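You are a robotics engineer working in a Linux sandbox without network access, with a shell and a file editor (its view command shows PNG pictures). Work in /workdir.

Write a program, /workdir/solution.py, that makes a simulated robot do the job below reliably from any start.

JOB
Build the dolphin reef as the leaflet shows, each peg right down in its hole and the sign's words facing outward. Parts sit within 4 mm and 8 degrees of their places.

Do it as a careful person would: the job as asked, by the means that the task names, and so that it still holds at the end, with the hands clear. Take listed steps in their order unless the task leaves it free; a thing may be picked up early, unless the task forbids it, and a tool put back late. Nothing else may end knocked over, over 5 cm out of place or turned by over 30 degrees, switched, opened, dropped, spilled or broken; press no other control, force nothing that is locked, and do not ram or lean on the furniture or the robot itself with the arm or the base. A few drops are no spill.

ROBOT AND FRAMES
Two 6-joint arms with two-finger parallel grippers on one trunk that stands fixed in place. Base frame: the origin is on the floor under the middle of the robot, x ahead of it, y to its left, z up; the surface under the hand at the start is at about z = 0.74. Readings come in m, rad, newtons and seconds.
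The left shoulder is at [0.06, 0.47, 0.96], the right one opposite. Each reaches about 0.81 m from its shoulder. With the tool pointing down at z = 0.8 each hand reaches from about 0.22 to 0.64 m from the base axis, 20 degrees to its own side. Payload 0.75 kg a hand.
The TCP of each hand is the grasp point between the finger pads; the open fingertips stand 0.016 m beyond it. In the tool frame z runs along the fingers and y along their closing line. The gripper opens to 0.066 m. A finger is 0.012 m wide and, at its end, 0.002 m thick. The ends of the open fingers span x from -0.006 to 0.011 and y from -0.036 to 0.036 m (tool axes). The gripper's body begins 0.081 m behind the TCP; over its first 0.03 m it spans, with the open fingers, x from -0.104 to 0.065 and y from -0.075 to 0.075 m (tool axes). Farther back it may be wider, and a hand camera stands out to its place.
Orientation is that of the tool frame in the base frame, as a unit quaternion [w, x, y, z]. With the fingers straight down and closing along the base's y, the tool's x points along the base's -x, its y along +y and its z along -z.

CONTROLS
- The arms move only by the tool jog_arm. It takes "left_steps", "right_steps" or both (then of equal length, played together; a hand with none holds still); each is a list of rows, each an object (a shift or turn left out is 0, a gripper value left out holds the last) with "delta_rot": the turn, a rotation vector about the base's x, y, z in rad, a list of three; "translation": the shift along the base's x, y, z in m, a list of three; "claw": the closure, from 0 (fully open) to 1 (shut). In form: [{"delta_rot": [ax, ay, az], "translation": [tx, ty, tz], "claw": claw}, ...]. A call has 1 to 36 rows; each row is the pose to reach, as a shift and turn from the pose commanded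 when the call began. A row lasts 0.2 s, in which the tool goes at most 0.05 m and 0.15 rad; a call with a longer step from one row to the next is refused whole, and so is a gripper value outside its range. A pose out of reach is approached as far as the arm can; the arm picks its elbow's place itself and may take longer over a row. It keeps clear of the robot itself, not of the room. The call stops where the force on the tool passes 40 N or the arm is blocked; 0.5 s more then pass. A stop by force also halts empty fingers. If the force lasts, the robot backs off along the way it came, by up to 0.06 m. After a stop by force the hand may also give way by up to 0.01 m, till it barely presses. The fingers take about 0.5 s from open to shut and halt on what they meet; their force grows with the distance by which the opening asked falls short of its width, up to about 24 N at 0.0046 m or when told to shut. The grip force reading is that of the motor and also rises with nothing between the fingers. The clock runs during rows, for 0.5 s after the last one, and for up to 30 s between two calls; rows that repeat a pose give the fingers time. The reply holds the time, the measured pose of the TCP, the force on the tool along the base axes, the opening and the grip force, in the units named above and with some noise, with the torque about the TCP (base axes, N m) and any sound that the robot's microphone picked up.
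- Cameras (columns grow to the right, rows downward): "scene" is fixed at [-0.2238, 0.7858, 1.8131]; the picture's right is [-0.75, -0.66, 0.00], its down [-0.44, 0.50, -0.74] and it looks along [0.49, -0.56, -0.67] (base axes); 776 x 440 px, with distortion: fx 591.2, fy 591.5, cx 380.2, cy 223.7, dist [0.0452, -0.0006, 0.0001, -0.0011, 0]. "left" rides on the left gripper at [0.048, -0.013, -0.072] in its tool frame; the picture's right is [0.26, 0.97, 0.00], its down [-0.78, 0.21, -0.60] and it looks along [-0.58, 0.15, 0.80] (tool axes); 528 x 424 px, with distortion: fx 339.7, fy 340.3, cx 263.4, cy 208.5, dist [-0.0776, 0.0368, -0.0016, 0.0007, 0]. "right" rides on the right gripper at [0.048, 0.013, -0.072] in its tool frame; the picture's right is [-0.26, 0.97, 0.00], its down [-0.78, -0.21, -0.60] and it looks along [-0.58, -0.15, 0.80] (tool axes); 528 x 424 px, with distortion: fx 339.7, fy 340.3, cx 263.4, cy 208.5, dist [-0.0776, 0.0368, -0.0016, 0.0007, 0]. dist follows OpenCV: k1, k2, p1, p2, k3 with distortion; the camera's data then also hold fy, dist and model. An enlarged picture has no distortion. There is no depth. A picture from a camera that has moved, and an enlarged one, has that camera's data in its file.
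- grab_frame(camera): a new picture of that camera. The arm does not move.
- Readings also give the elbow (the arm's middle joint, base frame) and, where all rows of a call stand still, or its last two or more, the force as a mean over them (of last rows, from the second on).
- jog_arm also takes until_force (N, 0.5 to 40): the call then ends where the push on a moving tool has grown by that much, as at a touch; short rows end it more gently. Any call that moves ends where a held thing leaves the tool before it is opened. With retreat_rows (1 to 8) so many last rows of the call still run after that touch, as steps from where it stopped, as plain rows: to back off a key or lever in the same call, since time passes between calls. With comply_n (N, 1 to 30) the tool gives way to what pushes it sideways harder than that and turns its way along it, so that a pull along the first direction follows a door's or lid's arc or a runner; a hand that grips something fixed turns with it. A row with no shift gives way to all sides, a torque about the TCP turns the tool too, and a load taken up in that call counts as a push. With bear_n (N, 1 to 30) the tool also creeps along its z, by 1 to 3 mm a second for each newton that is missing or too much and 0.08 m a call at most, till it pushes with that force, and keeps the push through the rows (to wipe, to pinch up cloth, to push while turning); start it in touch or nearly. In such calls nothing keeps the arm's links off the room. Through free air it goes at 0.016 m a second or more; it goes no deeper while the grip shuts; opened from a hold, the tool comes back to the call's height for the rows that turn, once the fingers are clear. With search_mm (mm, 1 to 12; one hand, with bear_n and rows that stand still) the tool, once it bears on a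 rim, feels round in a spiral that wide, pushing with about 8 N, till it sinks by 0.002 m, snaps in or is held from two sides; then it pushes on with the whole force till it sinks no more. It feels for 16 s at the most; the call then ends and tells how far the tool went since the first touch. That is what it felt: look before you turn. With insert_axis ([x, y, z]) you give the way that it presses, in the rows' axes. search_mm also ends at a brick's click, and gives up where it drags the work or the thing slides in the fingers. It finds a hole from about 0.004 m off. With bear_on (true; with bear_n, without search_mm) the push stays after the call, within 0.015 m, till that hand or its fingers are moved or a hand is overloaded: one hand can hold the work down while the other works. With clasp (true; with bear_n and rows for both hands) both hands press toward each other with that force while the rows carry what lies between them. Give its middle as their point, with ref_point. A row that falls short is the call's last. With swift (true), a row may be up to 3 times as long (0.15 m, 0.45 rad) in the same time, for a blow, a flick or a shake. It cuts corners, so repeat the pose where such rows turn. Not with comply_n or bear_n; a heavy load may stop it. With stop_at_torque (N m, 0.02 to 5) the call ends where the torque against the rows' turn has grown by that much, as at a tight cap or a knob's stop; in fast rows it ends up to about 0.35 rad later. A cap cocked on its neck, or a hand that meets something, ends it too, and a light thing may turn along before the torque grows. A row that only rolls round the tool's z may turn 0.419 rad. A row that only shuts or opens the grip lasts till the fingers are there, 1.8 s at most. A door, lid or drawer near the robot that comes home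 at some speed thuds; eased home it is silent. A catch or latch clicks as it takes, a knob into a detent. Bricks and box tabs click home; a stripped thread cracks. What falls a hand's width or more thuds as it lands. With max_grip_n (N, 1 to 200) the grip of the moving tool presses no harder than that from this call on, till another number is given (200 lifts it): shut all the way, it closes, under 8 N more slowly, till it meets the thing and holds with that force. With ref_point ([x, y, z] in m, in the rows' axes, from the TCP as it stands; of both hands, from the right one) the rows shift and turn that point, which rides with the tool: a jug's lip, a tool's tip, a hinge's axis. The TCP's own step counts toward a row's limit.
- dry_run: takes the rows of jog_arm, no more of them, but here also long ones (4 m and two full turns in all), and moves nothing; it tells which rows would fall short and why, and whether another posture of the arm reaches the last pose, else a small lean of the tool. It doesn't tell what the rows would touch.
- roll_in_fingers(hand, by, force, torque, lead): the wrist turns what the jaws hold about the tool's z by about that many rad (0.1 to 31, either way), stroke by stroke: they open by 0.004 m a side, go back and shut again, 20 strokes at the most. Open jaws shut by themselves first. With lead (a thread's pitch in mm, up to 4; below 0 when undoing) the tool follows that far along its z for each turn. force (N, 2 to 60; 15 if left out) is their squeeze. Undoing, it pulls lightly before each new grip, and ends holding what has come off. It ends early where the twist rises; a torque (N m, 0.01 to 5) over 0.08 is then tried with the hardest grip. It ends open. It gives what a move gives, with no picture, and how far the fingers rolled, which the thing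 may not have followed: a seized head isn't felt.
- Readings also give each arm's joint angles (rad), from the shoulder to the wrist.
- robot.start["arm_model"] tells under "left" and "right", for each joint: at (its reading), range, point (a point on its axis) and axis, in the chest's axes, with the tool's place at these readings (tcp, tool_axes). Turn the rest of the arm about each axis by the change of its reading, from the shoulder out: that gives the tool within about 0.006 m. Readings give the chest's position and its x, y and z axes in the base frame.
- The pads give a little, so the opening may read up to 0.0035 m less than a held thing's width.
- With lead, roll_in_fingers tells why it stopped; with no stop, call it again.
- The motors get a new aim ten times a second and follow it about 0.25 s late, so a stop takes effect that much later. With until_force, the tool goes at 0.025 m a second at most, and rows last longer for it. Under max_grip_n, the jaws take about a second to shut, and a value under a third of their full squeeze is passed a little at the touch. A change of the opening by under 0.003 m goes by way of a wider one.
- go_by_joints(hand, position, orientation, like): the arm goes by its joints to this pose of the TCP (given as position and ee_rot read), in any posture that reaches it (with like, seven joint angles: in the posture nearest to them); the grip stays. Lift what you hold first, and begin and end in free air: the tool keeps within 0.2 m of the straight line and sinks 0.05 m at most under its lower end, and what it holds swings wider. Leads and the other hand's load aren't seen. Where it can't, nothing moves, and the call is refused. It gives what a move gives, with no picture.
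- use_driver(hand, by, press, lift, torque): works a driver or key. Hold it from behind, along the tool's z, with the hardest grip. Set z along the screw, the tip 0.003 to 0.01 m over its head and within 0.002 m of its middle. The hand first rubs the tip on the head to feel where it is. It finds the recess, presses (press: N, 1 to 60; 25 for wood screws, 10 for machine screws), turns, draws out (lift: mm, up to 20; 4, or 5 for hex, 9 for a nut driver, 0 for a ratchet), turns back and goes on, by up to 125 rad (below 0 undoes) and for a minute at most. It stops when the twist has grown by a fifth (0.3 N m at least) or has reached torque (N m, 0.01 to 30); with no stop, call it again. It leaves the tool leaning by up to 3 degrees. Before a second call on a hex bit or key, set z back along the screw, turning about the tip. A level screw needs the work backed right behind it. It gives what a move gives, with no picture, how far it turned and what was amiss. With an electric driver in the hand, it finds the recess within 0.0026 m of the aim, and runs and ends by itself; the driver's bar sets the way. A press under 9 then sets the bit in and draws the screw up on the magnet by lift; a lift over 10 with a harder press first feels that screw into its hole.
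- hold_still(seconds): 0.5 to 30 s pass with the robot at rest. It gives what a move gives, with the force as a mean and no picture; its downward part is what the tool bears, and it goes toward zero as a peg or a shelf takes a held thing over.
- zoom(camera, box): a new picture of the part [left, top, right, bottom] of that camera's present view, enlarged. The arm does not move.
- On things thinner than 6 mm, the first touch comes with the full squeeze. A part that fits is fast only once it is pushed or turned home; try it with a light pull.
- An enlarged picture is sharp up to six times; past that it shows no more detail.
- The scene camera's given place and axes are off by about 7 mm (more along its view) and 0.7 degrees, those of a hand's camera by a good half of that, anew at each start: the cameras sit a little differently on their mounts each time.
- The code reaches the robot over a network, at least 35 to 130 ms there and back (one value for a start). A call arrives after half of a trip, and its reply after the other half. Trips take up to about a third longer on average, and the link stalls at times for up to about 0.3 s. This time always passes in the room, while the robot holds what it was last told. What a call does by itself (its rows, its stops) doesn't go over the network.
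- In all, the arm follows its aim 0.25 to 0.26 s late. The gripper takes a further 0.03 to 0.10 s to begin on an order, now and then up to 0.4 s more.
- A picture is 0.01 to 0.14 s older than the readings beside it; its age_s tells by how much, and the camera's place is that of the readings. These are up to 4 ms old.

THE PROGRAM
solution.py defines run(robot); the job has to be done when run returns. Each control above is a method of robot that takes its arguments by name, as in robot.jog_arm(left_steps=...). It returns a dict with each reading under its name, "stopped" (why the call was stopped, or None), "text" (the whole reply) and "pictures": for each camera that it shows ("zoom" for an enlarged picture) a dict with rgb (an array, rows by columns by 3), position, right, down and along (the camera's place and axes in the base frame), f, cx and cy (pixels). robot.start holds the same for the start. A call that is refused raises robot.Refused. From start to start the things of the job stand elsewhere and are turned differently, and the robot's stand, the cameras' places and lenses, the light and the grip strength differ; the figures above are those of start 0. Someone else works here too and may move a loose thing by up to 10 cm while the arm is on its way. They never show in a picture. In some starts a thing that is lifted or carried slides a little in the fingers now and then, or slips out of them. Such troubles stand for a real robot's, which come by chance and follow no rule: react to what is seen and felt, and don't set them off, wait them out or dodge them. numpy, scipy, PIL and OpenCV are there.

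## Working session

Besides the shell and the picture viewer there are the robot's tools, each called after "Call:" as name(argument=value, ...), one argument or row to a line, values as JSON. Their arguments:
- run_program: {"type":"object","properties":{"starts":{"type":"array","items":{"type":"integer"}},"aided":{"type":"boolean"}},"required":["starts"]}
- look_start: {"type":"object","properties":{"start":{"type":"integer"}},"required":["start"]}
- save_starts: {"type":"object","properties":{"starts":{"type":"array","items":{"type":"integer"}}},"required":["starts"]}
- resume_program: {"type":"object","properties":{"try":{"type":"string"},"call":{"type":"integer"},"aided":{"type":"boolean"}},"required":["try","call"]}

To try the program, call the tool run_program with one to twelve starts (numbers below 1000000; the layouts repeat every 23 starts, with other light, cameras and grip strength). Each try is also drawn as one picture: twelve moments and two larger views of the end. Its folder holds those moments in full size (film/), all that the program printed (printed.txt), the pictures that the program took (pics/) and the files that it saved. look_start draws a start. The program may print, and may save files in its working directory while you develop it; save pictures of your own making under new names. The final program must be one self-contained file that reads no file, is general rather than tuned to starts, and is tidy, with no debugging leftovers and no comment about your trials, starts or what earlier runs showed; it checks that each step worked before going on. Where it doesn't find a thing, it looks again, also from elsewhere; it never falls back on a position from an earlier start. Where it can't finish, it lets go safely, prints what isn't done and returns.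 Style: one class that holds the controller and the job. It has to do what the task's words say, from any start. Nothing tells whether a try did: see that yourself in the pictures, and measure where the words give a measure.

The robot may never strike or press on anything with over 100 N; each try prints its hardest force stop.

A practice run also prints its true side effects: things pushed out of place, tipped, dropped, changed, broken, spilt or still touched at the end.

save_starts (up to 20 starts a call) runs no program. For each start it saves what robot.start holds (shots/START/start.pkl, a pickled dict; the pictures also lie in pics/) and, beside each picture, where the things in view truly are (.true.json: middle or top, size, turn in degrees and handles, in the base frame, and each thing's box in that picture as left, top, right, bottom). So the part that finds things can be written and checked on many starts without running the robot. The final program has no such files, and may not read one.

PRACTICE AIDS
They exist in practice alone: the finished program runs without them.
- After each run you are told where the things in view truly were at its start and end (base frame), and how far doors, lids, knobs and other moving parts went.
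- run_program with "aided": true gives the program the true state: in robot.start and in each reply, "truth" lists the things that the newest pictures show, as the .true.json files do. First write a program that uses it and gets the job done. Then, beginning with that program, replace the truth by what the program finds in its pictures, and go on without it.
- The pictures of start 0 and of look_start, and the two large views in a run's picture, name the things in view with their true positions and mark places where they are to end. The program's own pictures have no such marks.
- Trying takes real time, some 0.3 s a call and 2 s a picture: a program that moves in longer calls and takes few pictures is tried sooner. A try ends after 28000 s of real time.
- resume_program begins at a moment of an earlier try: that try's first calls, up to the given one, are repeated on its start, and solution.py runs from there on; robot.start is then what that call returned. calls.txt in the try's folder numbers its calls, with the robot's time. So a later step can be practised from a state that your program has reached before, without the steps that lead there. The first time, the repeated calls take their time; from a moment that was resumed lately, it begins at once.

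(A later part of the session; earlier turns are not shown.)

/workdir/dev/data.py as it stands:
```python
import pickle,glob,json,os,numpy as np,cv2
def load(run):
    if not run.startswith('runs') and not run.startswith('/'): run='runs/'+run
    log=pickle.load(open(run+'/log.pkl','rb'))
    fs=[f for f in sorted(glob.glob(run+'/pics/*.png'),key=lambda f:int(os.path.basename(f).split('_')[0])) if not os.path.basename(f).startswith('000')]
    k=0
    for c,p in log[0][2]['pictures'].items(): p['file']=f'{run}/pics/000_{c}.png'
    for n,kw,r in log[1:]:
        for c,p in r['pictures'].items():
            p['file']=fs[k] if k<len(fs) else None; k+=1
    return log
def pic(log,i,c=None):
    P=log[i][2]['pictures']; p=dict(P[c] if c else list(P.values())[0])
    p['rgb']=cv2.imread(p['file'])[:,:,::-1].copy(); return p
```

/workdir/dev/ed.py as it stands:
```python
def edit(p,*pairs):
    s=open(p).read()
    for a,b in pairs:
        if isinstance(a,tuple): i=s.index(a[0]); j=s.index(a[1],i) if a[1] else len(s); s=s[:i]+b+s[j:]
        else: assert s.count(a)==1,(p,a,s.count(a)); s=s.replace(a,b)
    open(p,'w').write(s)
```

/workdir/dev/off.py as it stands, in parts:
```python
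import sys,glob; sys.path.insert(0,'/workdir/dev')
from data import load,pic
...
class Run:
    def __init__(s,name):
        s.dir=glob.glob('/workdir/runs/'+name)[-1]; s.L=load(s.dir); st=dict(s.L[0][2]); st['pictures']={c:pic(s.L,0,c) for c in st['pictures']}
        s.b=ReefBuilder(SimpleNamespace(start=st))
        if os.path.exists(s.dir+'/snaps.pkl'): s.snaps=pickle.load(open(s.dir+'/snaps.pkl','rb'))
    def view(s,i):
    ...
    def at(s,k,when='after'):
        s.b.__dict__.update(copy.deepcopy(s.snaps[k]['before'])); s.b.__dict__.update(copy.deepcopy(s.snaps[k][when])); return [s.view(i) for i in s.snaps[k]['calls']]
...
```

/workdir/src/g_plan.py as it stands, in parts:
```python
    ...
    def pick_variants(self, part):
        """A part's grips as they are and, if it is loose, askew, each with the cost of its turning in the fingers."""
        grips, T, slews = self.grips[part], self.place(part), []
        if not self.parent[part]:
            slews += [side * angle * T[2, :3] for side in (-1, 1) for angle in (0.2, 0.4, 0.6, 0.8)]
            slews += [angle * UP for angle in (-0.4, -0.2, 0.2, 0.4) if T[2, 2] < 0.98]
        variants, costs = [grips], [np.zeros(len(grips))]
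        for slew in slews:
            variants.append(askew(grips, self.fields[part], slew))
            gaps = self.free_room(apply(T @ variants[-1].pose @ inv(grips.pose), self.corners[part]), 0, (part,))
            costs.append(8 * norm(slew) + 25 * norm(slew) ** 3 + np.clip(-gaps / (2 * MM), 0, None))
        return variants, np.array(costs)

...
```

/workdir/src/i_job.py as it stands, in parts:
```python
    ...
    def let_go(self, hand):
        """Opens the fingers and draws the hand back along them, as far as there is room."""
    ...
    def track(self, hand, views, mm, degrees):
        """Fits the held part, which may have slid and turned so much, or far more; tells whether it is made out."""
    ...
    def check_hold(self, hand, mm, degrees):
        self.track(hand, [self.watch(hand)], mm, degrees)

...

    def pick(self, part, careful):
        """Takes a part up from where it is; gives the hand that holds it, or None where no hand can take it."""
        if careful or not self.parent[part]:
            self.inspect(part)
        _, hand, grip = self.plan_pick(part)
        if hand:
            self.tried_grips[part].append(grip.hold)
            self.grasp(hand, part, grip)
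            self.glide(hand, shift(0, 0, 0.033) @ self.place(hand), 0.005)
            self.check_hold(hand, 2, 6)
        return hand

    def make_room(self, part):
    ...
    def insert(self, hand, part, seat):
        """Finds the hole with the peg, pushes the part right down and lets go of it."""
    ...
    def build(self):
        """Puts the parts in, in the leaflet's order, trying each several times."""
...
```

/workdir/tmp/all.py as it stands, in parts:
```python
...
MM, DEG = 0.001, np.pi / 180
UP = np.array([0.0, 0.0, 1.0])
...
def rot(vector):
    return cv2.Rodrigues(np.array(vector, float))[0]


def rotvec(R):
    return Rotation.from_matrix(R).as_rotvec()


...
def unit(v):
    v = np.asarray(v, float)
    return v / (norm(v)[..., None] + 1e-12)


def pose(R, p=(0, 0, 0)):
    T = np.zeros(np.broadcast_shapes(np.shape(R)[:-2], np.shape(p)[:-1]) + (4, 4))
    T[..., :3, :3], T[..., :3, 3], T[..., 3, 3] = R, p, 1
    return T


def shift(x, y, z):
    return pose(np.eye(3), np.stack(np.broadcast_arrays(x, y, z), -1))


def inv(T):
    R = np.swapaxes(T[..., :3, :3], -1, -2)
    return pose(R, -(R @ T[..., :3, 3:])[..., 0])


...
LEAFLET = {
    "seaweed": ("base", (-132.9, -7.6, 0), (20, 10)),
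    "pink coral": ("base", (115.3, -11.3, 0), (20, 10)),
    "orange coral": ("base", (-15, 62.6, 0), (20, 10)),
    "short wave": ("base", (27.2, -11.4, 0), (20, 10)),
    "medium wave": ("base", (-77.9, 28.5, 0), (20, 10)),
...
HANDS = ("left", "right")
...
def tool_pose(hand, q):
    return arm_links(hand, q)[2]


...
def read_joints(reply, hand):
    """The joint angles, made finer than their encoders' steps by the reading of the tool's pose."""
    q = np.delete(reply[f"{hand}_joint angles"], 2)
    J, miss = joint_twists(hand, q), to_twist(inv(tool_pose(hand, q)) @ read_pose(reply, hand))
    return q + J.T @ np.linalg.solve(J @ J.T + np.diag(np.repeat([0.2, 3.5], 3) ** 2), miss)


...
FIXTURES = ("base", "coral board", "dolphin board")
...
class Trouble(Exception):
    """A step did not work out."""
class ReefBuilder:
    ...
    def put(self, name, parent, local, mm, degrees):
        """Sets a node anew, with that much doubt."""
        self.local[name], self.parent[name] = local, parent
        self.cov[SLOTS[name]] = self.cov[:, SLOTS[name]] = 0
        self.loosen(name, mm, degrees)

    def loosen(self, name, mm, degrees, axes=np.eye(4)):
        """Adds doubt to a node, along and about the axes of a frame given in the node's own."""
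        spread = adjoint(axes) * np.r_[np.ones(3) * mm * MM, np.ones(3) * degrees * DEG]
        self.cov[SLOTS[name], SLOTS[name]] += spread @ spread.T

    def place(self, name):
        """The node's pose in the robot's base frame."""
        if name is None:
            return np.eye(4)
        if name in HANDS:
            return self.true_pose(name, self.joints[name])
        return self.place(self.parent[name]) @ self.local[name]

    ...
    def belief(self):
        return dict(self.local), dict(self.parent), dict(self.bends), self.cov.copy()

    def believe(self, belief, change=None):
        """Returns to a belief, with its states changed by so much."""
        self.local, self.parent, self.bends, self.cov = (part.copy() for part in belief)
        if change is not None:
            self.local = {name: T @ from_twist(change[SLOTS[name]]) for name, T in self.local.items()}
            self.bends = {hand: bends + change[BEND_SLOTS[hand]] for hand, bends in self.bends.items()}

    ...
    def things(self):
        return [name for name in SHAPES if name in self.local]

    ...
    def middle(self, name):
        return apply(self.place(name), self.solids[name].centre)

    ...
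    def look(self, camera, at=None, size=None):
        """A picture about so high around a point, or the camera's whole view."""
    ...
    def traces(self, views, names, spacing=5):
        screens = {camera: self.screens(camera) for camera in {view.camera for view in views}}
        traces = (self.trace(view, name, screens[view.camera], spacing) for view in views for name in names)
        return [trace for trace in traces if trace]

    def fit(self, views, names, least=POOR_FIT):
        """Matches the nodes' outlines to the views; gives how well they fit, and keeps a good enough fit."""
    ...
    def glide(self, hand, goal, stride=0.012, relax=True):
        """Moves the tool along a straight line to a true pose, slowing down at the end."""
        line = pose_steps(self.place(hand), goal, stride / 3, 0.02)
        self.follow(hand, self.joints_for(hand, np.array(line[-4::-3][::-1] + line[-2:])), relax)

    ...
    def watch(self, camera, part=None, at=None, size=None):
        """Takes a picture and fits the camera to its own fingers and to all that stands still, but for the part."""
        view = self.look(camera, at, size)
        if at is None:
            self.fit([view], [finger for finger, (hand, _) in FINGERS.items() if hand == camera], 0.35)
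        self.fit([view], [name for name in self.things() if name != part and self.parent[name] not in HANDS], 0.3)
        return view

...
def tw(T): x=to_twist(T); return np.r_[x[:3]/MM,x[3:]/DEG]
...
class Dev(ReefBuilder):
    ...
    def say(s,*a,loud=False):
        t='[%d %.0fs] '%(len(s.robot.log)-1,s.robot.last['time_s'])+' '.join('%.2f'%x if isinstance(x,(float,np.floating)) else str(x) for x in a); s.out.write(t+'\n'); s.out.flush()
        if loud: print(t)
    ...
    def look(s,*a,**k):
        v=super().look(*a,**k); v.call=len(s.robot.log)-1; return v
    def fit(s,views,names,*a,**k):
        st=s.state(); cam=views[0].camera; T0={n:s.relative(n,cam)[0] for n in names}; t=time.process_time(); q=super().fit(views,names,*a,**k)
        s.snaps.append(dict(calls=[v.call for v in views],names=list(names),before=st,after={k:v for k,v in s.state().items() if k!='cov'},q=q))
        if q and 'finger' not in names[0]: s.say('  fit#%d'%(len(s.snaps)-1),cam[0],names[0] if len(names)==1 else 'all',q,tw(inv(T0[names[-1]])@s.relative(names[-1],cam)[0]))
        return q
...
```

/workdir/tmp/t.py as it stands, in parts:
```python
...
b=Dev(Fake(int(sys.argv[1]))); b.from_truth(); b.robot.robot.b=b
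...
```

```bash
cd /workdir && ls runs | awk -F_ '{print $1}' | uniq -c | tr '\n' ' ' && cat > dev/lifts.py <<'E'
from off import *
import re
for d in sorted(sum((glob.glob('/workdir/runs/'+a) for a in sys.argv[1:]),[])):
    if not os.path.exists(d+'/snaps.pkl'): continue
    R=Run(os.path.basename(d)); b=R.b; S=R.snaps
    for k in range(1,len(S)-3):
        for part in LEAFLET:
            p0,p1=S[k-1]['after']['parent'].get(part),S[k]['before']['parent'].get(part)
            if p1 in HANDS and p0 and p0 not in HANDS:
                local=S[k-1]['after']['local'][part]
                j=k
                while S[j+1]['calls']==S[k]['calls']: j+=1
                R.at(k-1); T0=b.place(p0)
                views=R.at(j); names=[p0]+[n for n in b.things() if b.parent[n]==p0]
                y=b.grip[p1].pose[:3,1]
                prior=b.belief()
                n=sum(len(t.points) for t in b.traces(views,names))
                b.loosen(p0,(2,2,0),(0,0,1.5)); qa=b.fit(views,names); mv=tw(inv(T0)@b.place(p0))
                b.believe(prior)
                b.put(p0,b.parent[p0],inv(b.place(b.parent[p0]))@b.place(part)@inv(local),0,0); b.loosen(p0,(1,1,4),4,local)
                nb=sum(len(t.points) for t in b.traces(views,names))
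                qb=b.fit(views,names); e=tw(inv(b.place(p0)@local)@b.place(part))
                print(os.path.basename(d),j,part.ljust(15),p0.ljust(14),'A %.2f n %3d'%(qa,n),mv[[0,1,5]],' B %.2f n %3d z %.0f'%(qb,nb,e[2]),'y',y,'  <<<<' if qb>qa-0.15 else '',flush=True)
E
(./py dev/lifts.py '021*' '016*' > tmp/l1.txt 2>&1 &) ; ./py dev/lifts.py '018*' '017*' > tmp/l2.txt 2>&1; sleep 20; wc -l tmp/l1.txt tmp/l2.txt; cat tmp/l1.txt | head -70
```

```text
      1 003       1 004       8 005       3 006       1 007       2 008       2 009       2 010       2 011       1 012       3 013       2 014       4 015       8 016       8 017       7 018       2 019       4 020       8 021    95 tmp/l1.txt
   86 tmp/l2.txt
  181 total
016_start138 61 pink coral      coral board    A 0.72 n  72 [-0. -0.  0.]  B 0.46 n  69 z 26 y [ 0. -1.  0.] 
016_start138 102 orange coral    coral board    A 0.84 n  63 [-0. -0. -0.]  B 0.80 n  55 z 29 y [0. 1. 0.]   <<<<
016_start138 269 sign            dolphin board  A 0.74 n 169 [ 0.1  0.1 -0.1]  B 0.30 n  26 z 5 y [ 0. -1. -0.] 
016_start138 338 small dolphin   dolphin board  A 0.60 n 122 [-0.1  0.1 -0. ]  B 0.26 n  97 z 9 y [ 0. -1. -0.] 
016_start138 374 medium dolphin  dolphin board  A 0.69 n 106 [-0.2  0.2 -0.2]  B 0.69 n 130 z 32 y [-0.   0.9  0.5]   <<<<
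016_start138 408 large dolphin   dolphin board  A 0.78 n  26 [-0.4  0.  -0.6]  B 0.01 n  26 z 0 y [ 0. -1. -0.] 
016_start140 93 pink coral      coral board    A 0.74 n 104 [-0.  0.  0.]  B 0.28 n  97 z 4 y [ 0. -1.  0.] 
016_start140 134 orange coral    coral board    A 0.80 n  79 [-0. -0. -0.]  B 0.56 n  56 z 17 y [ 0. -1.  0.] 
016_start140 317 sign            dolphin board  A 0.72 n 171 [-0. -0. -0.]  B 0.34 n  46 z 3 y [ 0. -1. -0.] 
016_start140 416 small dolphin   dolphin board  A 0.69 n 102 [-0.1  0.1 -0. ]  B 0.09 n  66 z 0 y [ 0. -1. -0.] 
016_start140 452 medium dolphin  dolphin board  A 0.58 n 121 [-0.2 -0.3 -0.1]  B 0.57 n 216 z 33 y [ 0. -1. -0.]   <<<<
016_start140 482 large dolphin   dolphin board  A 0.78 n  59 [ 0.2 -0.1 -0.1]  B 0.53 n  52 z 12 y [ 0. -1. -0.] 
016_start141 67 pink coral      coral board    A 0.76 n  92 [ 0. -0. -0.]  B 0.39 n  78 z 14 y [ 0. -1.  0.] 
016_start141 108 orange coral    coral board    A 0.87 n 170 [-0.1 -0.   0. ]  B 0.87 n  55 z 34 y [ 0.9  0.  -0.4]   <<<<
016_start141 250 sign            dolphin board  A 0.69 n 189 [ 0.1  0.  -0.1]  B 0.33 n  51 z 23 y [ 0. -1. -0.] 
016_start141 389 small dolphin   dolphin board  A 0.71 n 113 [-0.  0. -0.]  B 0.71 n  79 z 34 y [ 0. -1. -0.]   <<<<
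016_start141 439 medium dolphin  dolphin board  A 0.79 n 115 [-0.2  0.  -0.2]  B 0.77 n 137 z 34 y [-0.   0.9  0.5]   <<<<
016_start141 474 large dolphin   dolphin board  A 0.00 n   0 [-0.  0.  0.]  B 0.00 n  12 z 0 y [-0.   0.9  0.5]   <<<<
016_start143 74 pink coral      coral board    A 0.68 n 137 [-0.  0. -0.]  B 0.41 n 123 z 23 y [ 0. -1.  0.] 
016_start143 116 orange coral    coral board    A 0.81 n 123 [-0.  -0.1 -0.1]  B 0.81 n  69 z 31 y [0. 1. 0.]   <<<<
016_start143 279 sign            dolphin board  A 0.61 n 168 [ 0.1  0.  -0.2]  B 0.33 n  30 z 9 y [ 0. -1. -0.] 
016_start143 352 small dolphin   dolphin board  A 0.67 n 129 [-0.1 -0.   0. ]  B 0.05 n  48 z 0 y [ 0. -1. -0.] 
016_start143 388 medium dolphin  dolphin board  A 0.54 n  73 [0.2 0.4 0.1]  B 0.47 n 196 z 19 y [ 0. -1. -0.]   <<<<
016_start143 424 large dolphin   dolphin board  A 0.00 n   0 [ 0.  0. -0.]  B 0.10 n  19 z 0 y [ 0. -1. -0.]   <<<<
016_start144 60 pink coral      coral board    A 0.82 n  42 [-0.1 -0.1  0.3]  B 0.58 n  46 z 7 y [0. 1. 0.] 
016_start144 107 orange coral    coral board    A 0.88 n 150 [-0.1 -0.   0.1]  B 0.51 n  23 z 8 y [ 0.9  0.  -0.4] 
016_start144 246 sign            dolphin board  A 0.58 n 192 [-0.   0.  -0.1]  B 0.29 n  46 z 20 y [ 0. -1. -0.] 
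016_start144 324 small dolphin   dolphin board  A 0.63 n 131 [0. 0. 0.]  B 0.37 n  96 z 13 y [ 0. -1. -0.] 
016_start144 366 medium dolphin  dolphin board  A 0.55 n 170 [-0.6  0.5 -0.2]  B 0.05 n 129 z 0 y [ 0.  -0.9 -0.5] 
016_start144 411 large dolphin   dolphin board  A 0.78 n  82 [ 0.  0. -0.]  B 0.74 n  50 z 30 y [0. 1. 0.]   <<<<
016_start145 69 pink coral      coral board    A 0.83 n  52 [ 0.  -0.   0.1]  B 0.44 n  47 z 9 y [0. 1. 0.] 
016_start145 121 orange coral    coral board    A 0.85 n 111 [-0. -0. -0.]  B 0.24 n  27 z 10 y [ 0.9  0.  -0.4] 
016_start145 278 sign            dolphin board  A 0.73 n 170 [ 0.1  0.2 -0.1]  B 0.36 n  48 z 19 y [ 0. -1. -0.] 
016_start145 345 small dolphin   dolphin board  A 0.61 n 131 [-0.1  0.1 -0. ]  B 0.60 n 102 z 33 y [ 0. -1. -0.]   <<<<
016_start145 381 medium dolphin  dolphin board  A 0.75 n 123 [-0.1  0.  -0. ]  B 0.66 n 120 z 28 y [-0.   0.9  0.5]   <<<<
016_start145 408 large dolphin   dolphin board  A 0.77 n  18 [ 0.   0.1 -0.2]  B 0.77 n  18 z 8 y [ 0.  -0.9 -0.5]   <<<<
016_start146 54 pink coral      coral board    A 0.60 n 172 [0.1 0.1 0. ]  B 0.35 n 133 z 14 y [ 0. -1.  0.] 
016_start146 93 orange coral    coral board    A 0.77 n  32 [-0.1 -0.1 -0. ]  B 0.57 n  31 z 17 y [ 0.7  0.  -0.7] 
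016_start146 288 sign            dolphin board  A 0.67 n 188 [0.1 0.1 0.1]  B 0.64 n  53 z 33 y [ 0. -1. -0.]   <<<<
016_start146 362 small dolphin   dolphin board  A 0.54 n  85 [-0.5  0.6 -0.1]  B 0.16 n 132 z 0 y [ 0.  -0.9 -0.5] 
016_start146 401 medium dolphin  dolphin board  A 0.73 n 144 [0.1 0.2 0. ]  B 0.72 n 130 z 35 y [ 0.1 -0.5 -0.9]   <<<<
016_start146 431 large dolphin   dolphin board  A 0.78 n  19 [0.  0.1 0. ]  B 0.00 n  15 z 0 y [ 0.  -0.9 -0.5] 
016_start147 63 pink coral      coral board    A 0.87 n  60 [ 0.1 -0.1 -0.1]  B 0.67 n  49 z 12 y [0. 1. 0.] 
016_start147 104 orange coral    coral board    A 0.81 n  44 [-0.   0.1  0.1]  B 0.73 n  42 z 8 y [0. 1. 0.]   <<<<
016_start147 316 sign            dolphin board  A 0.69 n 193 [ 0.1  0.1 -0.2]  B 0.43 n  53 z 25 y [ 0. -1. -0.] 
016_start147 396 small dolphin   dolphin board  A 0.65 n 103 [-0.2  0.1 -0.1]  B 0.08 n  59 z 0 y [ 0. -1. -0.] 
016_start147 438 medium dolphin  dolphin board  A 0.65 n 163 [-0.2 -0.1 -0.2]  B 0.06 n 130 z 0 y [ 0.  -0.9 -0.5] 
016_start147 480 large dolphin   dolphin board  A 0.58 n  25 [ 0.   0.2 -0.1]  B 0.50 n  24 z 3 y [ 0.  -0.9 -0.5]   <<<<
021_start161 67 pink coral      coral board    A 0.81 n  72 [-0.  -0.   0.1]  B 0.71 n  54 z 13 y [0. 1. 0.]   <<<<
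021_start161 114 orange coral    coral board    A 0.87 n  68 [-0.  0.  0.]  B 0.58 n  43 z 18 y [ 0. -1.  0.] 
021_start161 281 sign            dolphin board  A 0.71 n 183 [ 0.   0.1 -0.6]  B 0.26 n  54 z 19 y [ 0. -1. -0.] 
021_start161 351 small dolphin   dolphin board  A 0.61 n 123 [-0.2  0.1 -0.2]  B 0.59 n 111 z 32 y [ 0. -1. -0.]   <<<<
021_start161 381 medium dolphin  dolphin board  A 0.61 n 140 [-0.1 -0.1 -0.2]  B 0.64 n 203 z 33 y [ 0. -1. -0.]   <<<<
021_start161 409 large dolphin   dolphin board  A 0.78 n  58 [ 0.1 -0.3 -0.2]  B 0.54 n  59 z 12 y [ 0. -1. -0.] 
021_start164 38 large dolphin   dolphin board  A 0.48 n  52 [ 0.1  0.3 -0.2]  B 0.00 n  15 z 0 y [-0.   0.9  0.5] 
021_start164 91 pink coral      coral board    A 0.70 n 131 [0.  0.1 0.1]  B 0.37 n 122 z 26 y [ 0. -1.  0.] 
021_start164 134 orange coral    coral board    A 0.85 n 152 [ 0. -0. -0.]  B 0.82 n  29 z 30 y [ 0.9  0.  -0.4]   <<<<
021_start164 284 sign            dolphin board  A 0.65 n 205 [ 0.  -0.1 -0.1]  B 0.64 n  80 z 34 y [ 0. -1. -0.]   <<<<
021_start164 360 small dolphin   dolphin board  A 0.46 n  45 [-0.9 -0.   0. ]  B 0.16 n 110 z 0 y [ 0.  -0.9 -0.5] 
021_start164 390 medium dolphin  dolphin board  A 0.81 n  53 [-0.2 -0.1 -0.1]  B 0.80 n 104 z 17 y [ 0.  -0.9 -0.5]   <<<<
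021_start166 83 pink coral      coral board    A 0.72 n 122 [0. 0. 0.]  B 0.70 n  81 z 34 y [ 0. -1.  0.]   <<<<
021_start166 124 orange coral    coral board    A 0.82 n  79 [-0.   0.1  0. ]  B 0.78 n  79 z 31 y [0. 1. 0.]   <<<<
021_start166 289 sign            dolphin board  A 0.51 n 171 [-0.  -0.1 -0.1]  B 0.32 n  62 z 23 y [ 0. -1. -0.] 
021_start166 349 small dolphin   dolphin board  A 0.62 n 146 [-0.  0. -0.]  B 0.62 n 127 z 33 y [ 0. -1. -0.]   <<<<
021_start166 379 medium dolphin  dolphin board  A 0.63 n 134 [ 0.  -0.2 -0.1]  B 0.73 n 150 z 31 y [-0.   0.9  0.5]   <<<<
021_start166 425 large dolphin   dolphin board  A 0.65 n  49 [ 0.1 -0.5 -0.6]  B 0.48 n  67 z 8 y [ 0. -1. -0.] 
021_start172 107 pink coral      coral board    A 0.80 n 118 [ 0.2 -0.1  0.1]  B 0.37 n  35 z 26 y [ 0. -1. -0.] 
021_start172 136 orange coral    coral board    A 0.76 n  67 [ 0.   0.1 -0. ]  B 0.77 n  58 z 32 y [0. 1. 0.]   <<<<
021_start172 307 sign            dolphin board  A 0.70 n 138 [ 0.1  0.1 -0.2]  B 0.43 n  21 z 2 y [ 0. -1. -0.] 
021_start172 369 small dolphin   dolphin board  A 0.63 n 110 [0.2 0.3 0.1]  B 0.30 n  85 z 5 y [ 0. -1. -0.] 
```

```bash
cd /workdir && cat tmp/l1.txt tmp/l2.txt | sed -E 's/^(.*) A ([0-9.]+) n +([0-9]+)(.*)$/\2 \3 \1 \4/' | sort -n | head -32; echo; cat tmp/l1.txt tmp/l2.txt | grep dolphin' ' | grep -v sign | grep -v turtle | sed -E 's/.* y (\[.*\]).*/\1/' | sed 's/-//g; s/  */ /g; s/\[ /[/' | sort | uniq -c; grep -n "def make_grips" -B32 -A40 src/d_arms.py
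```

```text
0.00 0 016_start141 474 large dolphin   dolphin board   [-0.  0.  0.]  B 0.00 n  12 z 0 y [-0.   0.9  0.5]   <<<<
0.00 0 016_start143 424 large dolphin   dolphin board   [ 0.  0. -0.]  B 0.10 n  19 z 0 y [ 0. -1. -0.]   <<<<
0.07 111 021_start172 405 medium dolphin  dolphin board   [-0.  0. -0.]  B 0.68 n 128 z 3 y [-0.   0.9  0.5]   <<<<
0.10 117 021_start176 414 medium dolphin  dolphin board   [ 0. -0. -0.]  B 0.62 n 102 z 1 y [ 0.1 -0.5 -0.9]   <<<<
0.46 45 021_start164 360 small dolphin   dolphin board   [-0.9 -0.   0. ]  B 0.16 n 110 z 0 y [ 0.  -0.9 -0.5] 
0.48 52 021_start164 38 large dolphin   dolphin board   [ 0.1  0.3 -0.2]  B 0.00 n  15 z 0 y [-0.   0.9  0.5] 
0.51 104 017_start152 449 medium dolphin  dolphin board   [0.2 0.2 0.1]  B 0.40 n 185 z 21 y [ 0. -1. -0.]   <<<<
0.51 171 021_start166 289 sign            dolphin board   [-0.  -0.1 -0.1]  B 0.32 n  62 z 23 y [ 0. -1. -0.] 
0.54 73 016_start143 388 medium dolphin  dolphin board   [0.2 0.4 0.1]  B 0.47 n 196 z 19 y [ 0. -1. -0.]   <<<<
0.54 85 016_start146 362 small dolphin   dolphin board   [-0.5  0.6 -0.1]  B 0.16 n 132 z 0 y [ 0.  -0.9 -0.5] 
0.55 170 016_start144 366 medium dolphin  dolphin board   [-0.6  0.5 -0.2]  B 0.05 n 129 z 0 y [ 0.  -0.9 -0.5] 
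0.55 94 018_start160 305 small dolphin   dolphin board   [-0.3  0.1 -0.1]  B 0.19 n 132 z 5 y [ 0.  -0.9 -0.5] 
0.57 104 017_start150 350 small dolphin   dolphin board   [0.1 0.  0. ]  B 0.54 n 111 z 31 y [ 0. -1. -0.]   <<<<
0.58 121 016_start140 452 medium dolphin  dolphin board   [-0.2 -0.3 -0.1]  B 0.57 n 216 z 33 y [ 0. -1. -0.]   <<<<
0.58 121 021_start180 321 small dolphin   dolphin board   [-0.1  0.2 -0. ]  B 0.16 n  89 z 0 y [ 0. -1. -0.] 
0.58 157 018_start157 341 small dolphin   dolphin board   [-0.1 -0.   0.1]  B 0.60 n 117 z 33 y [ 0. -1. -0.]   <<<<
0.58 192 016_start144 246 sign            dolphin board   [-0.   0.  -0.1]  B 0.29 n  46 z 20 y [ 0. -1. -0.] 
0.58 25 016_start147 480 large dolphin   dolphin board   [ 0.   0.2 -0.1]  B 0.50 n  24 z 3 y [ 0.  -0.9 -0.5]   <<<<
0.60 107 017_start148 401 medium dolphin  dolphin board   [-0.1 -0.  -0.1]  B 0.49 n 196 z 28 y [ 0. -1. -0.]   <<<<
0.60 122 016_start138 338 small dolphin   dolphin board   [-0.1  0.1 -0. ]  B 0.26 n  97 z 9 y [ 0. -1. -0.] 
0.60 123 017_start153 274 sign            dolphin board   [0.  0.1 0.1]  B 0.40 n  37 z 7 y [ 0. -1. -0.] 
0.60 172 016_start146 54 pink coral      coral board     [0.1 0.1 0. ]  B 0.35 n 133 z 14 y [ 0. -1.  0.] 
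0.60 188 017_start151 244 sign            dolphin board   [ 0.1  0.  -0.1]  B 0.39 n  55 z 15 y [ 0. -1. -0.] 
0.61 123 021_start161 351 small dolphin   dolphin board   [-0.2  0.1 -0.2]  B 0.59 n 111 z 32 y [ 0. -1. -0.]   <<<<
0.61 128 017_start148 371 small dolphin   dolphin board   [-0.1  0.  -0. ]  B 0.61 n  94 z 34 y [ 0. -1. -0.]   <<<<
0.61 131 016_start145 345 small dolphin   dolphin board   [-0.1  0.1 -0. ]  B 0.60 n 102 z 33 y [ 0. -1. -0.]   <<<<
0.61 140 021_start161 381 medium dolphin  dolphin board   [-0.1 -0.1 -0.2]  B 0.64 n 203 z 33 y [ 0. -1. -0.]   <<<<
0.61 168 016_start143 279 sign            dolphin board   [ 0.1  0.  -0.2]  B 0.33 n  30 z 9 y [ 0. -1. -0.] 
0.62 146 021_start166 349 small dolphin   dolphin board   [-0.  0. -0.]  B 0.62 n 127 z 33 y [ 0. -1. -0.]   <<<<
0.62 88 017_start154 74 pink coral      coral board     [-0. -0. -0.]  B 0.39 n  97 z 25 y [ 0. -1. -0.] 
0.63 110 021_start172 369 small dolphin   dolphin board   [0.2 0.3 0.1]  B 0.30 n  85 z 5 y [ 0. -1. -0.] 
0.63 131 016_start144 324 small dolphin   dolphin board   [0. 0. 0.]  B 0.37 n  96 z 13 y [ 0. -1. -0.] 

     40 [0. 0.9 0.5]
     46 [0. 1. 0.]
      3 [0.1 0.5 0.9]
148-                    + [(17.5, 0, 17.5, top - 1.5, 8)])
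149-    if part.endswith("dolphin"):
150-        scale, rise = {"small": (0.772, 1.7), "medium": (1, 0), "large": (1.257, -1.9)}[part.split()[0]]
151-        spots = ((2, 20, 24, 0.3), (14, 23.4, 22.5, 0.2), (-12, 15.7, 21, 0.3), (24, 24.7, 21, 0.1), (-25, 11, 17, 0.5))
152-        return [((scale * x, 0, scale * z + rise), ry(-slope) @ rx(roll) @ (0, scale * width, 0), abs(x) / 8)
153-                for x, z, width, slope in spots for roll in (np.arange(-2, 4) * np.pi / 6 if abs(x) > 20 else (0,))]
154-    if part == "turtle":
155-        return ([((-1.5, 0, 14.5 - 6 * abs(roll)), rz(slew) @ rx(roll) @ (0, 36 - 12 * roll ** 2, 0),
156-                  20 * roll ** 2 + 2 * abs(slew)) for roll in (0, -0.25, 0.25, -0.5, 0.5) for slew in (0, -0.4, 0.4)]
157-                + [((28, 0, 15.5), rx(roll) @ (0, 10, 0), 12) for roll in np.arange(-1, 3) * np.pi / 4])
158-    if part == "sign":
159-        return flat(8, [(x, 14, abs(x) / 8) for x in (0, -14, 14, -28, 28)], [(x, 0, x, 26, 9) for x in (-31, 31)])
160-    faces, rims = {
161-        "seaweed": ([(0, 11), (0, 20), (0, 34), (0, 48), (0, 60)], [(-13, 26, 13, 26), (-18, 52, 12.5, 36)]),
162-        "pink coral": ([(0, 11), (0, 20), (0, 32), (18, 21)], [(-25, 25, 25, 25), (-15.3, 36.2, 17.7, 14.1)]),
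163-        "orange coral": ([(0, 11), (0, 20), (0, 32), (0, 44), (25, 30)],
164-                         [(-30.5, 34, 30.5, 34), (-19.5, 43.4, 27.5, 24.4), (-2.8, 50.5, 27, 23.6)])}[part]
165-    faces, rims = {*faces, *((-x, z) for x, z in faces)}, {*rims, *((-x, z, -a, b) for a, b, x, z in rims)}
166-    return flat(12, [(x, z, z / 25 + abs(x) / 10) for x, z in sorted(faces)],
167-                [(a, b, x, z, 2.5 + abs(z - b) / 25) for a, b, x, z in sorted(rims)])
168-
169-
170-def grip_openings(field, tools, widths):
171-    """How wide the fingers open to come in past the part's own shape; 0 where they cannot."""
172-    openings, way_in = np.zeros(len(tools)), tools @ shift(0, 0, -np.arange(0, 60, 6)[:, None] * MM)
173-    for spare in (5, 12, 20):
174-        opening = np.minimum(widths + spare * MM, WIDE_OPEN)
175-        centres, radii = gripper_balls("right", way_in, opening)
176-        openings = np.where((distances(field, centres) - radii).min((0, 2)) > (0.5 + spare / 8) * MM, opening, openings)
177-    return openings
178-
179-
180:def make_grips(part, field):
181-    """The tool's poses in the part's frame at which the gripper can come in and shut on it."""
182-    grips, deeper = [], 4 * MM if part in ROUND_PARTS else 0
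183-    length, width = LEAFLET[part][2]
184-    for middle, span, cost in pinches(part) + [((0, 0, -7), (length, 0, 0), 6), ((0, 0, -7), (0, width, 0), 5)]:
185-        down = unit(np.cross(span, np.cross(span, (0.001, 0, 1))))
186-        facing = np.column_stack([np.cross(unit(span), down), unit(span), down])
187-        for angle, flip in itertools.product(np.arange(0, 360, 5 if part == "turtle" else 10) * DEG, (0, np.pi)):
188-            T = pose(facing @ ry(angle) @ rz(flip), np.array(middle) * MM) @ shift(*deeper * UP - FINGERTIP)
189-            grips.append((T, T, norm(span) * MM, 0, cost))
190-    grips = np.rec.array(grips, GRIP)
191-    grips.opening = grip_openings(field, grips.pose, grips.width)
192-    grips.cost += 0.1 * (20 - (grips.opening - grips.width) / MM)
193-    centres, radii = gripper_balls("right", grips.pose, grips.width)
194-    slack = np.where(radii < 3 * MM, 2.5 * MM, 1.2 * MM)
195-    return grips[(grips.opening > 0) & np.all(distances(field, centres) > radii - slack, 1)]
196-
197-
198-def askew(grips, field, slew):
199-    """The same grips come at from one side, by a rotation vector, so that the part turns as the fingers shut."""
200-    turned, pivots = grips.copy(), pose(np.eye(3), apply(grips.pose, FINGERTIP[None])[:, 0])
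201-    turned.pose = pivots @ pose(rot(slew)) @ inv(pivots) @ grips.pose
202-    turned.opening = grip_openings(field, turned.pose, grips.width + 20 * MM * norm(slew))
203-    return turned
204-
205-
206-def swept_balls(hand, grips):
207-    """Balls that cover the gripper at some grips, and its body on the way there and back."""
208-    centres, radii = gripper_balls(hand, grips.pose, grips.width)
209-    body = radii > 13 * MM
210-    behind = [centres[..., body, :] - share * STANDOFF * grips.pose[..., None, :3, 2] for share in (0.5, 1)]
211-    return np.concatenate([centres, *behind], -2), np.r_[radii, radii[body], radii[body]]
212-
213-
214-def tightness(gaps, least):
215-    """The cost of passing things with such gaps."""
216-    return np.where(gaps > least, 3 * np.exp(np.minimum(least - gaps, 0) / (4 * MM)), np.inf)
217-
218-
219-# ---------------------------------------------------------------- the bench
220-
```

```bash
cd /workdir && cat > dev/lifts2.py <<'E'
from off import *
import re
for d in sorted(sum((glob.glob('/workdir/runs/'+a) for a in sys.argv[1:]),[])):
    if not os.path.exists(d+'/snaps.pkl'): continue
    L=load(d); S=pickle.load(open(d+'/snaps.pkl','rb'))
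    for k in range(1,len(S)-3):
        for part in LEAFLET:
            p0,p1=S[k-1]['after']['parent'].get(part),S[k]['before']['parent'].get(part)
            if p1 in HANDS and p0 and p0 not in HANDS:
                c=S[k]['calls'][0]
                P=[tool_pose(p1,read_joints(L[i][2],p1)) for i in (c-2,c-1)]
                i=c-3
                while p1+'_position' not in L[i][2]: i-=1
                P0=tool_pose(p1,read_joints(L[i][2],p1))
                f=lambda A,B: np.r_[(B-A)[:3,3]*1000,rotvec(B[:3,:3]@A[:3,:3].T)/DEG]
                e=f(*P)
                print('%.1f'%e[2],os.path.basename(d),c,part.ljust(15),e,'close',f(P0,P[0]),np.array(L[c-1][2][p1+'_force']),np.array(L[c-1][2][p1+'_wrist_torque'])*10)
E
./py dev/lifts2.py '021*' '016*' '017*' '018*' > tmp/l3.txt; sort -n tmp/l3.txt | head -14; sort -n tmp/l3.txt | tail -3; grep -E "17[26].*medium" tmp/l3.txt
```

```text
27.3 021_start172 434 medium dolphin  [-1.2 -0.1 27.3 -0.3  0.6  0.2] close [ 0.7 -0.3  0.7 -0.  -0.5  0.3] [ 3.  -1.6 -6.5] [1.3 0.6 2.5]
28.0 021_start176 536 medium dolphin  [-1.3 -1.4 28.  -0.6  0.6 -0.3] close [ 0.1 -0.6  0.2 -0.2 -0.  -0. ] [ 4.4  1.3 -7.8] [2.1 3.7 2.5]
29.6 017_start150 483 large dolphin   [ 0.7 -0.1 29.6  0.   0.2 -0.1] close [-1.   0.1  0.7  0.1  0.4  0.2] [20.7 -1.6 -0.8] [-0.7  2.3  1.9]
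29.9 016_start146 512 large dolphin   [ 0.1  0.7 29.9 -0.1  0.2  0.3] close [ 0.5 -0.5  0.5  0.1 -0.2  0. ] [ 2.5 -0.2 -3.5] [-1.9 -2.7 -1.6]
30.0 018_start158 474 large dolphin   [-0.7  0.2 30.   0.   0.3  0.2] close [ 0.5  0.4  0.7  0.2 -0.1 -0. ] [ 4.4 -0.8 -1.7] [1.1 2.3 1.7]
30.6 017_start154 75 pink coral      [ 0.6 -1.1 30.6 -0.1  0.1 -0. ] close [-0.  -0.2  0.1 -0.   0.   0. ] [ 2.2 -2.3 -3. ] [-1.2 -2.2  0.2]
30.7 016_start138 457 large dolphin   [ 0.1 -0.2 30.7 -0.2  0.1 -0. ] close [ 0.1  0.1  0.1 -0.  -0.1  0.1] [ 6.  -2.2 -3. ] [0.  1.2 1. ]
30.7 018_start158 443 medium dolphin  [-1.5 -0.  30.7 -0.1  0.3  0.1] close [-0.1 -0.3  0.1  0.   0.1  0. ] [-8.1 -1.2 -2.6] [ 0.9  0.3 -0.3]
31.0 018_start160 414 large dolphin   [-0.4 -0.1 31.  -0.2  0.3  0.1] close [-0.1 -0.3 -0.3 -0.1 -0.  -0. ] [ 6.6 -0.5 -2.1] [0.5 2.7 1.2]
31.1 016_start147 503 large dolphin   [ 0.1 -0.1 31.1 -0.2  0.   0.1] close [-0.  -0.8  0.1 -0.2 -0.   0. ] [ 1.  -1.8 -1.8] [1.7 1.6 1.4]
31.1 017_start149 103 pink coral      [ 0.3  0.2 31.1 -0.  -0.2  0. ] close [ 0.2  0.2 -0.   0.2  0.  -0.1] [11.1 14.7 -3.6] [-2.4  1.3  2.5]
31.1 017_start150 424 small dolphin   [ 0.5 -0.1 31.1 -0.   0.  -0.1] close [ 0.3 -0.   0.3 -0.  -0.1  0. ] [23.4 -3.4  0.4] [-0.4  2.9  0.6]
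31.1 017_start150 452 medium dolphin  [ 1.  -0.2 31.1 -0.1 -0.  -0.1] close [ 0.6  0.   0.3 -0.1 -0.2  0.1] [10.4 -2.  -2. ] [0.6 1.9 2.1]
31.1 017_start153 300 sign            [-0.1 -1.3 31.1 -0.3  0.1 -0.3] close [ 0.4  0.2  0.1  0.  -0.1 -0.1] [-2.7 -1.1 -4.6] [ 0.4 -2.6  0.1]
34.8 017_start155 400 small dolphin   [-0.2  0.  34.8  0.  -0.2  0.2] close [ 0.2 -0.2  0.2 -0.3 -0.   0.2] [-17.4   3.2  -2.7] [ 0.4 -3.9 -1. ]
34.9 016_start143 81 pink coral      [ 0.6 -0.3 34.9 -0.2 -0.3 -0.1] close [ 0.2 -0.2  0.2  0.  -0.1 -0. ] [-1.1 -0.5 -2.4] [ 0.9 -2.5  2.7]
34.9 016_start146 476 medium dolphin  [ 1.   0.  34.9  0.  -0.4  0. ] close [ 0.4 -0.1  0.6 -0.2 -0.3  0. ] [ 8.8  0.  -4.9] [-0.7  0.8 -0.9]
27.3 021_start172 434 medium dolphin  [-1.2 -0.1 27.3 -0.3  0.6  0.2] close [ 0.7 -0.3  0.7 -0.  -0.5  0.3] [ 3.  -1.6 -6.5] [1.3 0.6 2.5]
28.0 021_start176 536 medium dolphin  [-1.3 -1.4 28.  -0.6  0.6 -0.3] close [ 0.1 -0.6  0.2 -0.2 -0.  -0. ] [ 4.4  1.3 -7.8] [2.1 3.7 2.5]
```

```bash
cd /workdir && cp -r src src_021 && cat dev/aside.py dev/go.py && cat > tmp/e.py <<'E'
import sys; sys.path.insert(0,'/workdir/dev')
from ed import edit
edit('/workdir/src/i_job.py',
('''    def pick(self, part, careful):
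''','''    def hangs_on(self, part, on, local, before, views):
        """Whether what a part stood in fits the views better hanging on its peg than where it was before."""
        prior, names = self.belief(), [name for name in self.things() if on in (name, self.parent[name])]
        self.fit([before], [name for name in self.things() if name != part], 0.3)
        settled = self.belief()
        self.loosen(on, (2, 2, 0), (0, 0, 1.5))
        standing = self.fit(views, names)
        self.believe(settled)
        self.put(on, None, self.place(part) @ inv(local), 0, 0)
        self.loosen(on, (1, 1, 3), 4, local)
        hanging = max(self.fit(order, names, 1) for order in (views, views[::-1]))
        self.believe(prior)
        return hanging > standing + 0.2

    def lift(self, hand, part, grip):
        """Grasps a part and lifts it; where its peg sticks and takes the board along, sets both back and lets go."""
        on, local = self.parent[part], self.local[part]
        self.grasp(hand, part, grip)
        start, before = self.place(hand), on and self.look("scene", self.middle(on), 0.3)
        self.glide(hand, shift(0, 0, 0.033) @ start, 0.005)
        view = self.watch(hand)
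        self.track(hand, [view], 2, 6)
        if on and self.hangs_on(part, on, local, before, [view, self.look("scene", self.middle(on), 0.3)]):
            self.glide(hand, start, 0.003)
            self.put(part, on, local, (0.5, 0.5, 1), 1.5)
            self.loosen(on, (4, 4, 0), (0, 0, 3))
            self.let_go(hand)
            raise Trouble(f"the {part} sticks in the {on}")

    def pick(self, part, careful):
'''),
('''            self.grasp(hand, part, grip)
            self.glide(hand, shift(0, 0, 0.033) @ self.place(hand), 0.005)
            self.check_hold(hand, 2, 6)
        return hand
''','''            self.lift(hand, part, grip)
        return hand
'''))
edit('/workdir/src/g_plan.py',
('''        variants, costs = [grips], [np.zeros(len(grips))]
''','''        variants, costs = [grips], [4 * grips.pose[:, 2, 1] ** 2 * bool(self.parent[part])]
'''))
E
./py tmp/e.py
cat > dev/jam.py <<'E'


def main(b):
    grasp=b.grasp; seen={}; hang=b.hangs_on
    def g(hand,part,grip):
        on=b.parent[part]; T=b.place(part); grasp(hand,part,grip)
        if on in FIXTURES and seen.get(part,0)<1:
            seen[part]=seen.get(part,0)+1
            d=unit((b.middle(on)-T[:3,3])*(1,1,0)); P=shift(*T[:3,3]-0.006*UP)
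            b.glide(hand,P@pose(rot(np.cross(d,UP)*7*DEG))@inv(P)@b.place(hand),0.004); b.say('TILTED')
    b.grasp=g
    def h(*a):
        k=len(b.snaps); r=hang(*a); b.say('HANG',a[0],r,*[s['q'] for s in b.snaps[k:]],loud=True); return r
    b.hangs_on=h
    b.build()
E
./mk jam && ./py tmp/t.py 4 2>&1 | tail -5
```

```text
def main(b):
    pp=b.prepare
    def prep():
        pp()
        if b.middle('turtle')[0]>0.65:
            for p in ('large dolphin','medium wave'): b.attempt(lambda: b.lay_down(b.pick(p,True)))
    b.prepare=prep; b.build()
def main(b): b.build()
2170 solution.py
The dolphin reef is built.
sea 3 l p1 52s | pincor 8 lr p1 71s | oracor 10 lr p1 82s | showav 10 lr p1 66s | medwav 5 r p1 55s | talwav 2 r p1 53s | sig 0 r p1 49s | tur 1 r p1 55s | smadol 1 r p1 45s | meddol 1 r p1 48s | lardol 4 r p1 38s
real 41 s, cpu 42 s
```

Call:
run_program(
  starts=[176,141],
)

```text
start 176: the program ran to its end; ended at 927 s after 528 calls; force stops 0; side effects: none; picture: runs/022_start176/film.png
truly, at the start (base frame, m): orange coral middle [0.447, 0.304, 0.779], turned -88.0 degrees; pink coral middle [0.451, 0.204, 0.774], turned -88.0 degrees; green seaweed middle [0.563, 0.134, 0.781], turned -162.0 degrees; tall wave middle [0.316, 0.215, 0.762], turned 173.0 degrees; medium wave middle [0.607, 0.422, 0.792], turned -171.0 degrees; short wave middle [0.294, 0.034, 0.775], turned -26.0 degrees; pegged turtle middle [0.388, -0.046, 0.759], turned -81.0 degrees; title sign middle [0.41, -0.3, 0.766], turned -117.0 degrees; large leaping dolphin middle [0.544, -0.423, 0.804], turned -117.0 degrees; medium leaping dolphin middle [0.491, -0.34, 0.802], turned -117.0 degrees; small leaping dolphin middle [0.431, -0.455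, 0.798], turned -117.0 degrees; drying board middle [0.534, 0.257, 0.75], turned -88.0 degrees; reef base middle [0.548, -0.058, 0.761], turned -90.0 degrees; drying board middle [0.459, -0.391, 0.764], turned -117.0 degrees; leaflet middle [0.784, -0.016, 0.873], turned -88.0 degrees; hammer snout middle [0.459, 0.485, 0.747], turned -84.0 degrees
truly, at the end (base frame, m): orange coral middle [0.611, -0.043, 0.801], turned -90.0 degrees; pink coral middle [0.537, -0.172, 0.796], turned 90.0 degrees; green seaweed middle [0.541, 0.075, 0.81], turned 90.0 degrees; tall wave middle [0.604, -0.123, 0.838], turned -90.0 degrees; medium wave middle [0.577, 0.02, 0.822], turned -90.0 degrees; short wave middle [0.537, -0.085, 0.804], turned -90.0 degrees; pegged turtle middle [0.499, 0.005, 0.788], turned -90.0 degrees; title sign middle [0.479, -0.095, 0.788], turned -90.0 degrees; large leaping dolphin middle [0.605, -0.112, 0.923], turned -91.0 degrees; medium leaping dolphin middle [0.578, 0.029, 0.888], turned -91.0 degrees; small leaping dolphin middle [0.538, -0.078, 0.85], turned -91.0 degrees; drying board middle [0.461, -0.394, 0.764], turned -117.0 degrees; hammer snout middle [0.459, 0.485, 0.747], turned -84.0 degrees; side fin middle [0.459, 0.567, 0.748], turned -90.0 degrees; side fin middle [0.464, 0.652, 0.748], turned -90.0 degrees; small back fin middle [0.632, 0.52, 0.772], turned -90.0 degrees
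[77 166s] HANG pink coral False 0.75 0.80 0.80 0.80
[130 250s] HANG orange coral False 0.61 0.81 0.40 0.42
[321 576s] HANG sign False 0.61 0.69 0.21 0.69
[412 725s] HANG small dolphin False 0.69 0.67 0.67 0.67
[443 771s] HANG medium dolphin False 0.76 0.71 0.72 0.71
[475 827s] HANG large dolphin True 0.72 0.28 0.65 0.65
[478] Trouble: the large dolphin sticks in the dolphin board.
[499 870s] HANG large dolphin False 0.74 0.77 0.76 0.77
The dolphin reef is built.
sea 2 l p1 58s | pincor 8 lr p1 88s | oracor 11 lr p1 81s | showav 1 r p1 66s | medwav 4 l p1 87s | talwav 8 lr p1 96s | sig 1 r p1 62s | tur 1 r p3 88s | smadol 1 r p1 46s | meddol 7 r p1 56s | lardol 1 r p0 27s | lardol 2 r p1 61s
real 888 s, cpu 160 s

start 141: the program ran to its end; ended at 1099 s after 564 calls; force stops 0; side effects: none; picture: runs/022_start141/film.png
truly, at the start (base frame, m): orange coral middle [0.434, 0.335, 0.779], turned -89.0 degrees; pink coral middle [0.435, 0.235, 0.774], turned -89.0 degrees; green seaweed middle [0.582, 0.457, 0.781], turned 136.0 degrees; tall wave middle [0.628, 0.481, 0.78], turned 91.0 degrees; medium wave middle [0.669, 0.191, 0.792], turned 0.0 degrees; short wave middle [0.689, 0.298, 0.775], turned 122.0 degrees; pegged turtle middle [0.717, -0.271, 0.759], turned -108.0 degrees; title sign middle [0.437, -0.316, 0.766], turned -81.0 degrees; large leaping dolphin middle [0.617, -0.337, 0.804], turned -81.0 degrees; medium leaping dolphin middle [0.526, -0.3, 0.802], turned -81.0 degrees; small leaping dolphin middle [0.545, -0.429, 0.798], turned -81.0 degrees; side fin middle [0.464, 0.702, 0.748], turned -90.0 degrees; side fin middle [0.459, 0.617, 0.748], turned -90.0 degrees; hammer snout middle [0.459, 0.534, 0.747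], turned -84.0 degrees; hinge pin middle [0.578, 0.676, 0.761], turned -90.0 degrees; reef base middle [0.548, -0.008, 0.761], turned -90.0 degrees
truly, at the end (base frame, m): orange coral middle [0.611, 0.007, 0.801], turned 90.0 degrees; pink coral middle [0.537, -0.123, 0.796], turned 90.0 degrees; green seaweed middle [0.541, 0.125, 0.81], turned 90.0 degrees; tall wave middle [0.604, -0.073, 0.838], turned -89.0 degrees; medium wave middle [0.577, 0.07, 0.822], turned -91.0 degrees; short wave middle [0.537, -0.035, 0.804], turned -90.0 degrees; pegged turtle middle [0.499, 0.055, 0.788], turned -88.0 degrees; title sign middle [0.479, -0.045, 0.788], turned -90.0 degrees; large leaping dolphin middle [0.604, -0.063, 0.923], turned -89.0 degrees; medium leaping dolphin middle [0.578, 0.078, 0.888], turned -91.0 degrees; small leaping dolphin middle [0.537, -0.028, 0.85], turned -90.0 degrees; hammer snout middle [0.459, 0.534, 0.747], turned -84.0 degrees; side fin middle [0.459, 0.617, 0.748], turned -90.0 degrees; drying board middle [0.532, -0.359, 0.764], turned -81.0 degrees; hinge pin middle [0.578, 0.544, 0.761], turned -90.0 degrees; hinge pin middle [0.578, 0.588, 0.761], turned -90.0 degrees
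[63 128s] HANG pink coral False 0.72 0.77 0.74 0.74
[114 220s] HANG orange coral False 0.70 0.83 0.83 0.36
[266] Trouble: the tall wave is not where it was expected.
[282] Trouble: the tall wave is not where it was expected.
[294] Trouble: the tall wave is not where it was expected.
[371 697s] HANG sign False 0.57 0.60 0.60 0.61
[472 923s] HANG small dolphin False 0.66 0.64 0.64 0.64
[503 980s] HANG medium dolphin False 0.64 0.69 0.69 0.69
[534 1037s] HANG large dolphin False 0.72 0.70 0.31 0.71
The dolphin reef is built.
sea 1 l p1 55s | pincor 8 lr p1 92s | oracor 8 l p1 57s | showav 12 lr p2 124s | medwav 2 l p1 62s | talwav 9 lr p0 56s | talwav 0 r p0 31s | talwav 0 r p0 15s | talwav 9 lr p1 95s | sig 0 r p1 65s | tur 27 rlr p1 166s | smadol 4 r p1 58s | meddol 6 r p1 56s | lardol 4 r p1 46s
real 1027 s, cpu 182 s
```

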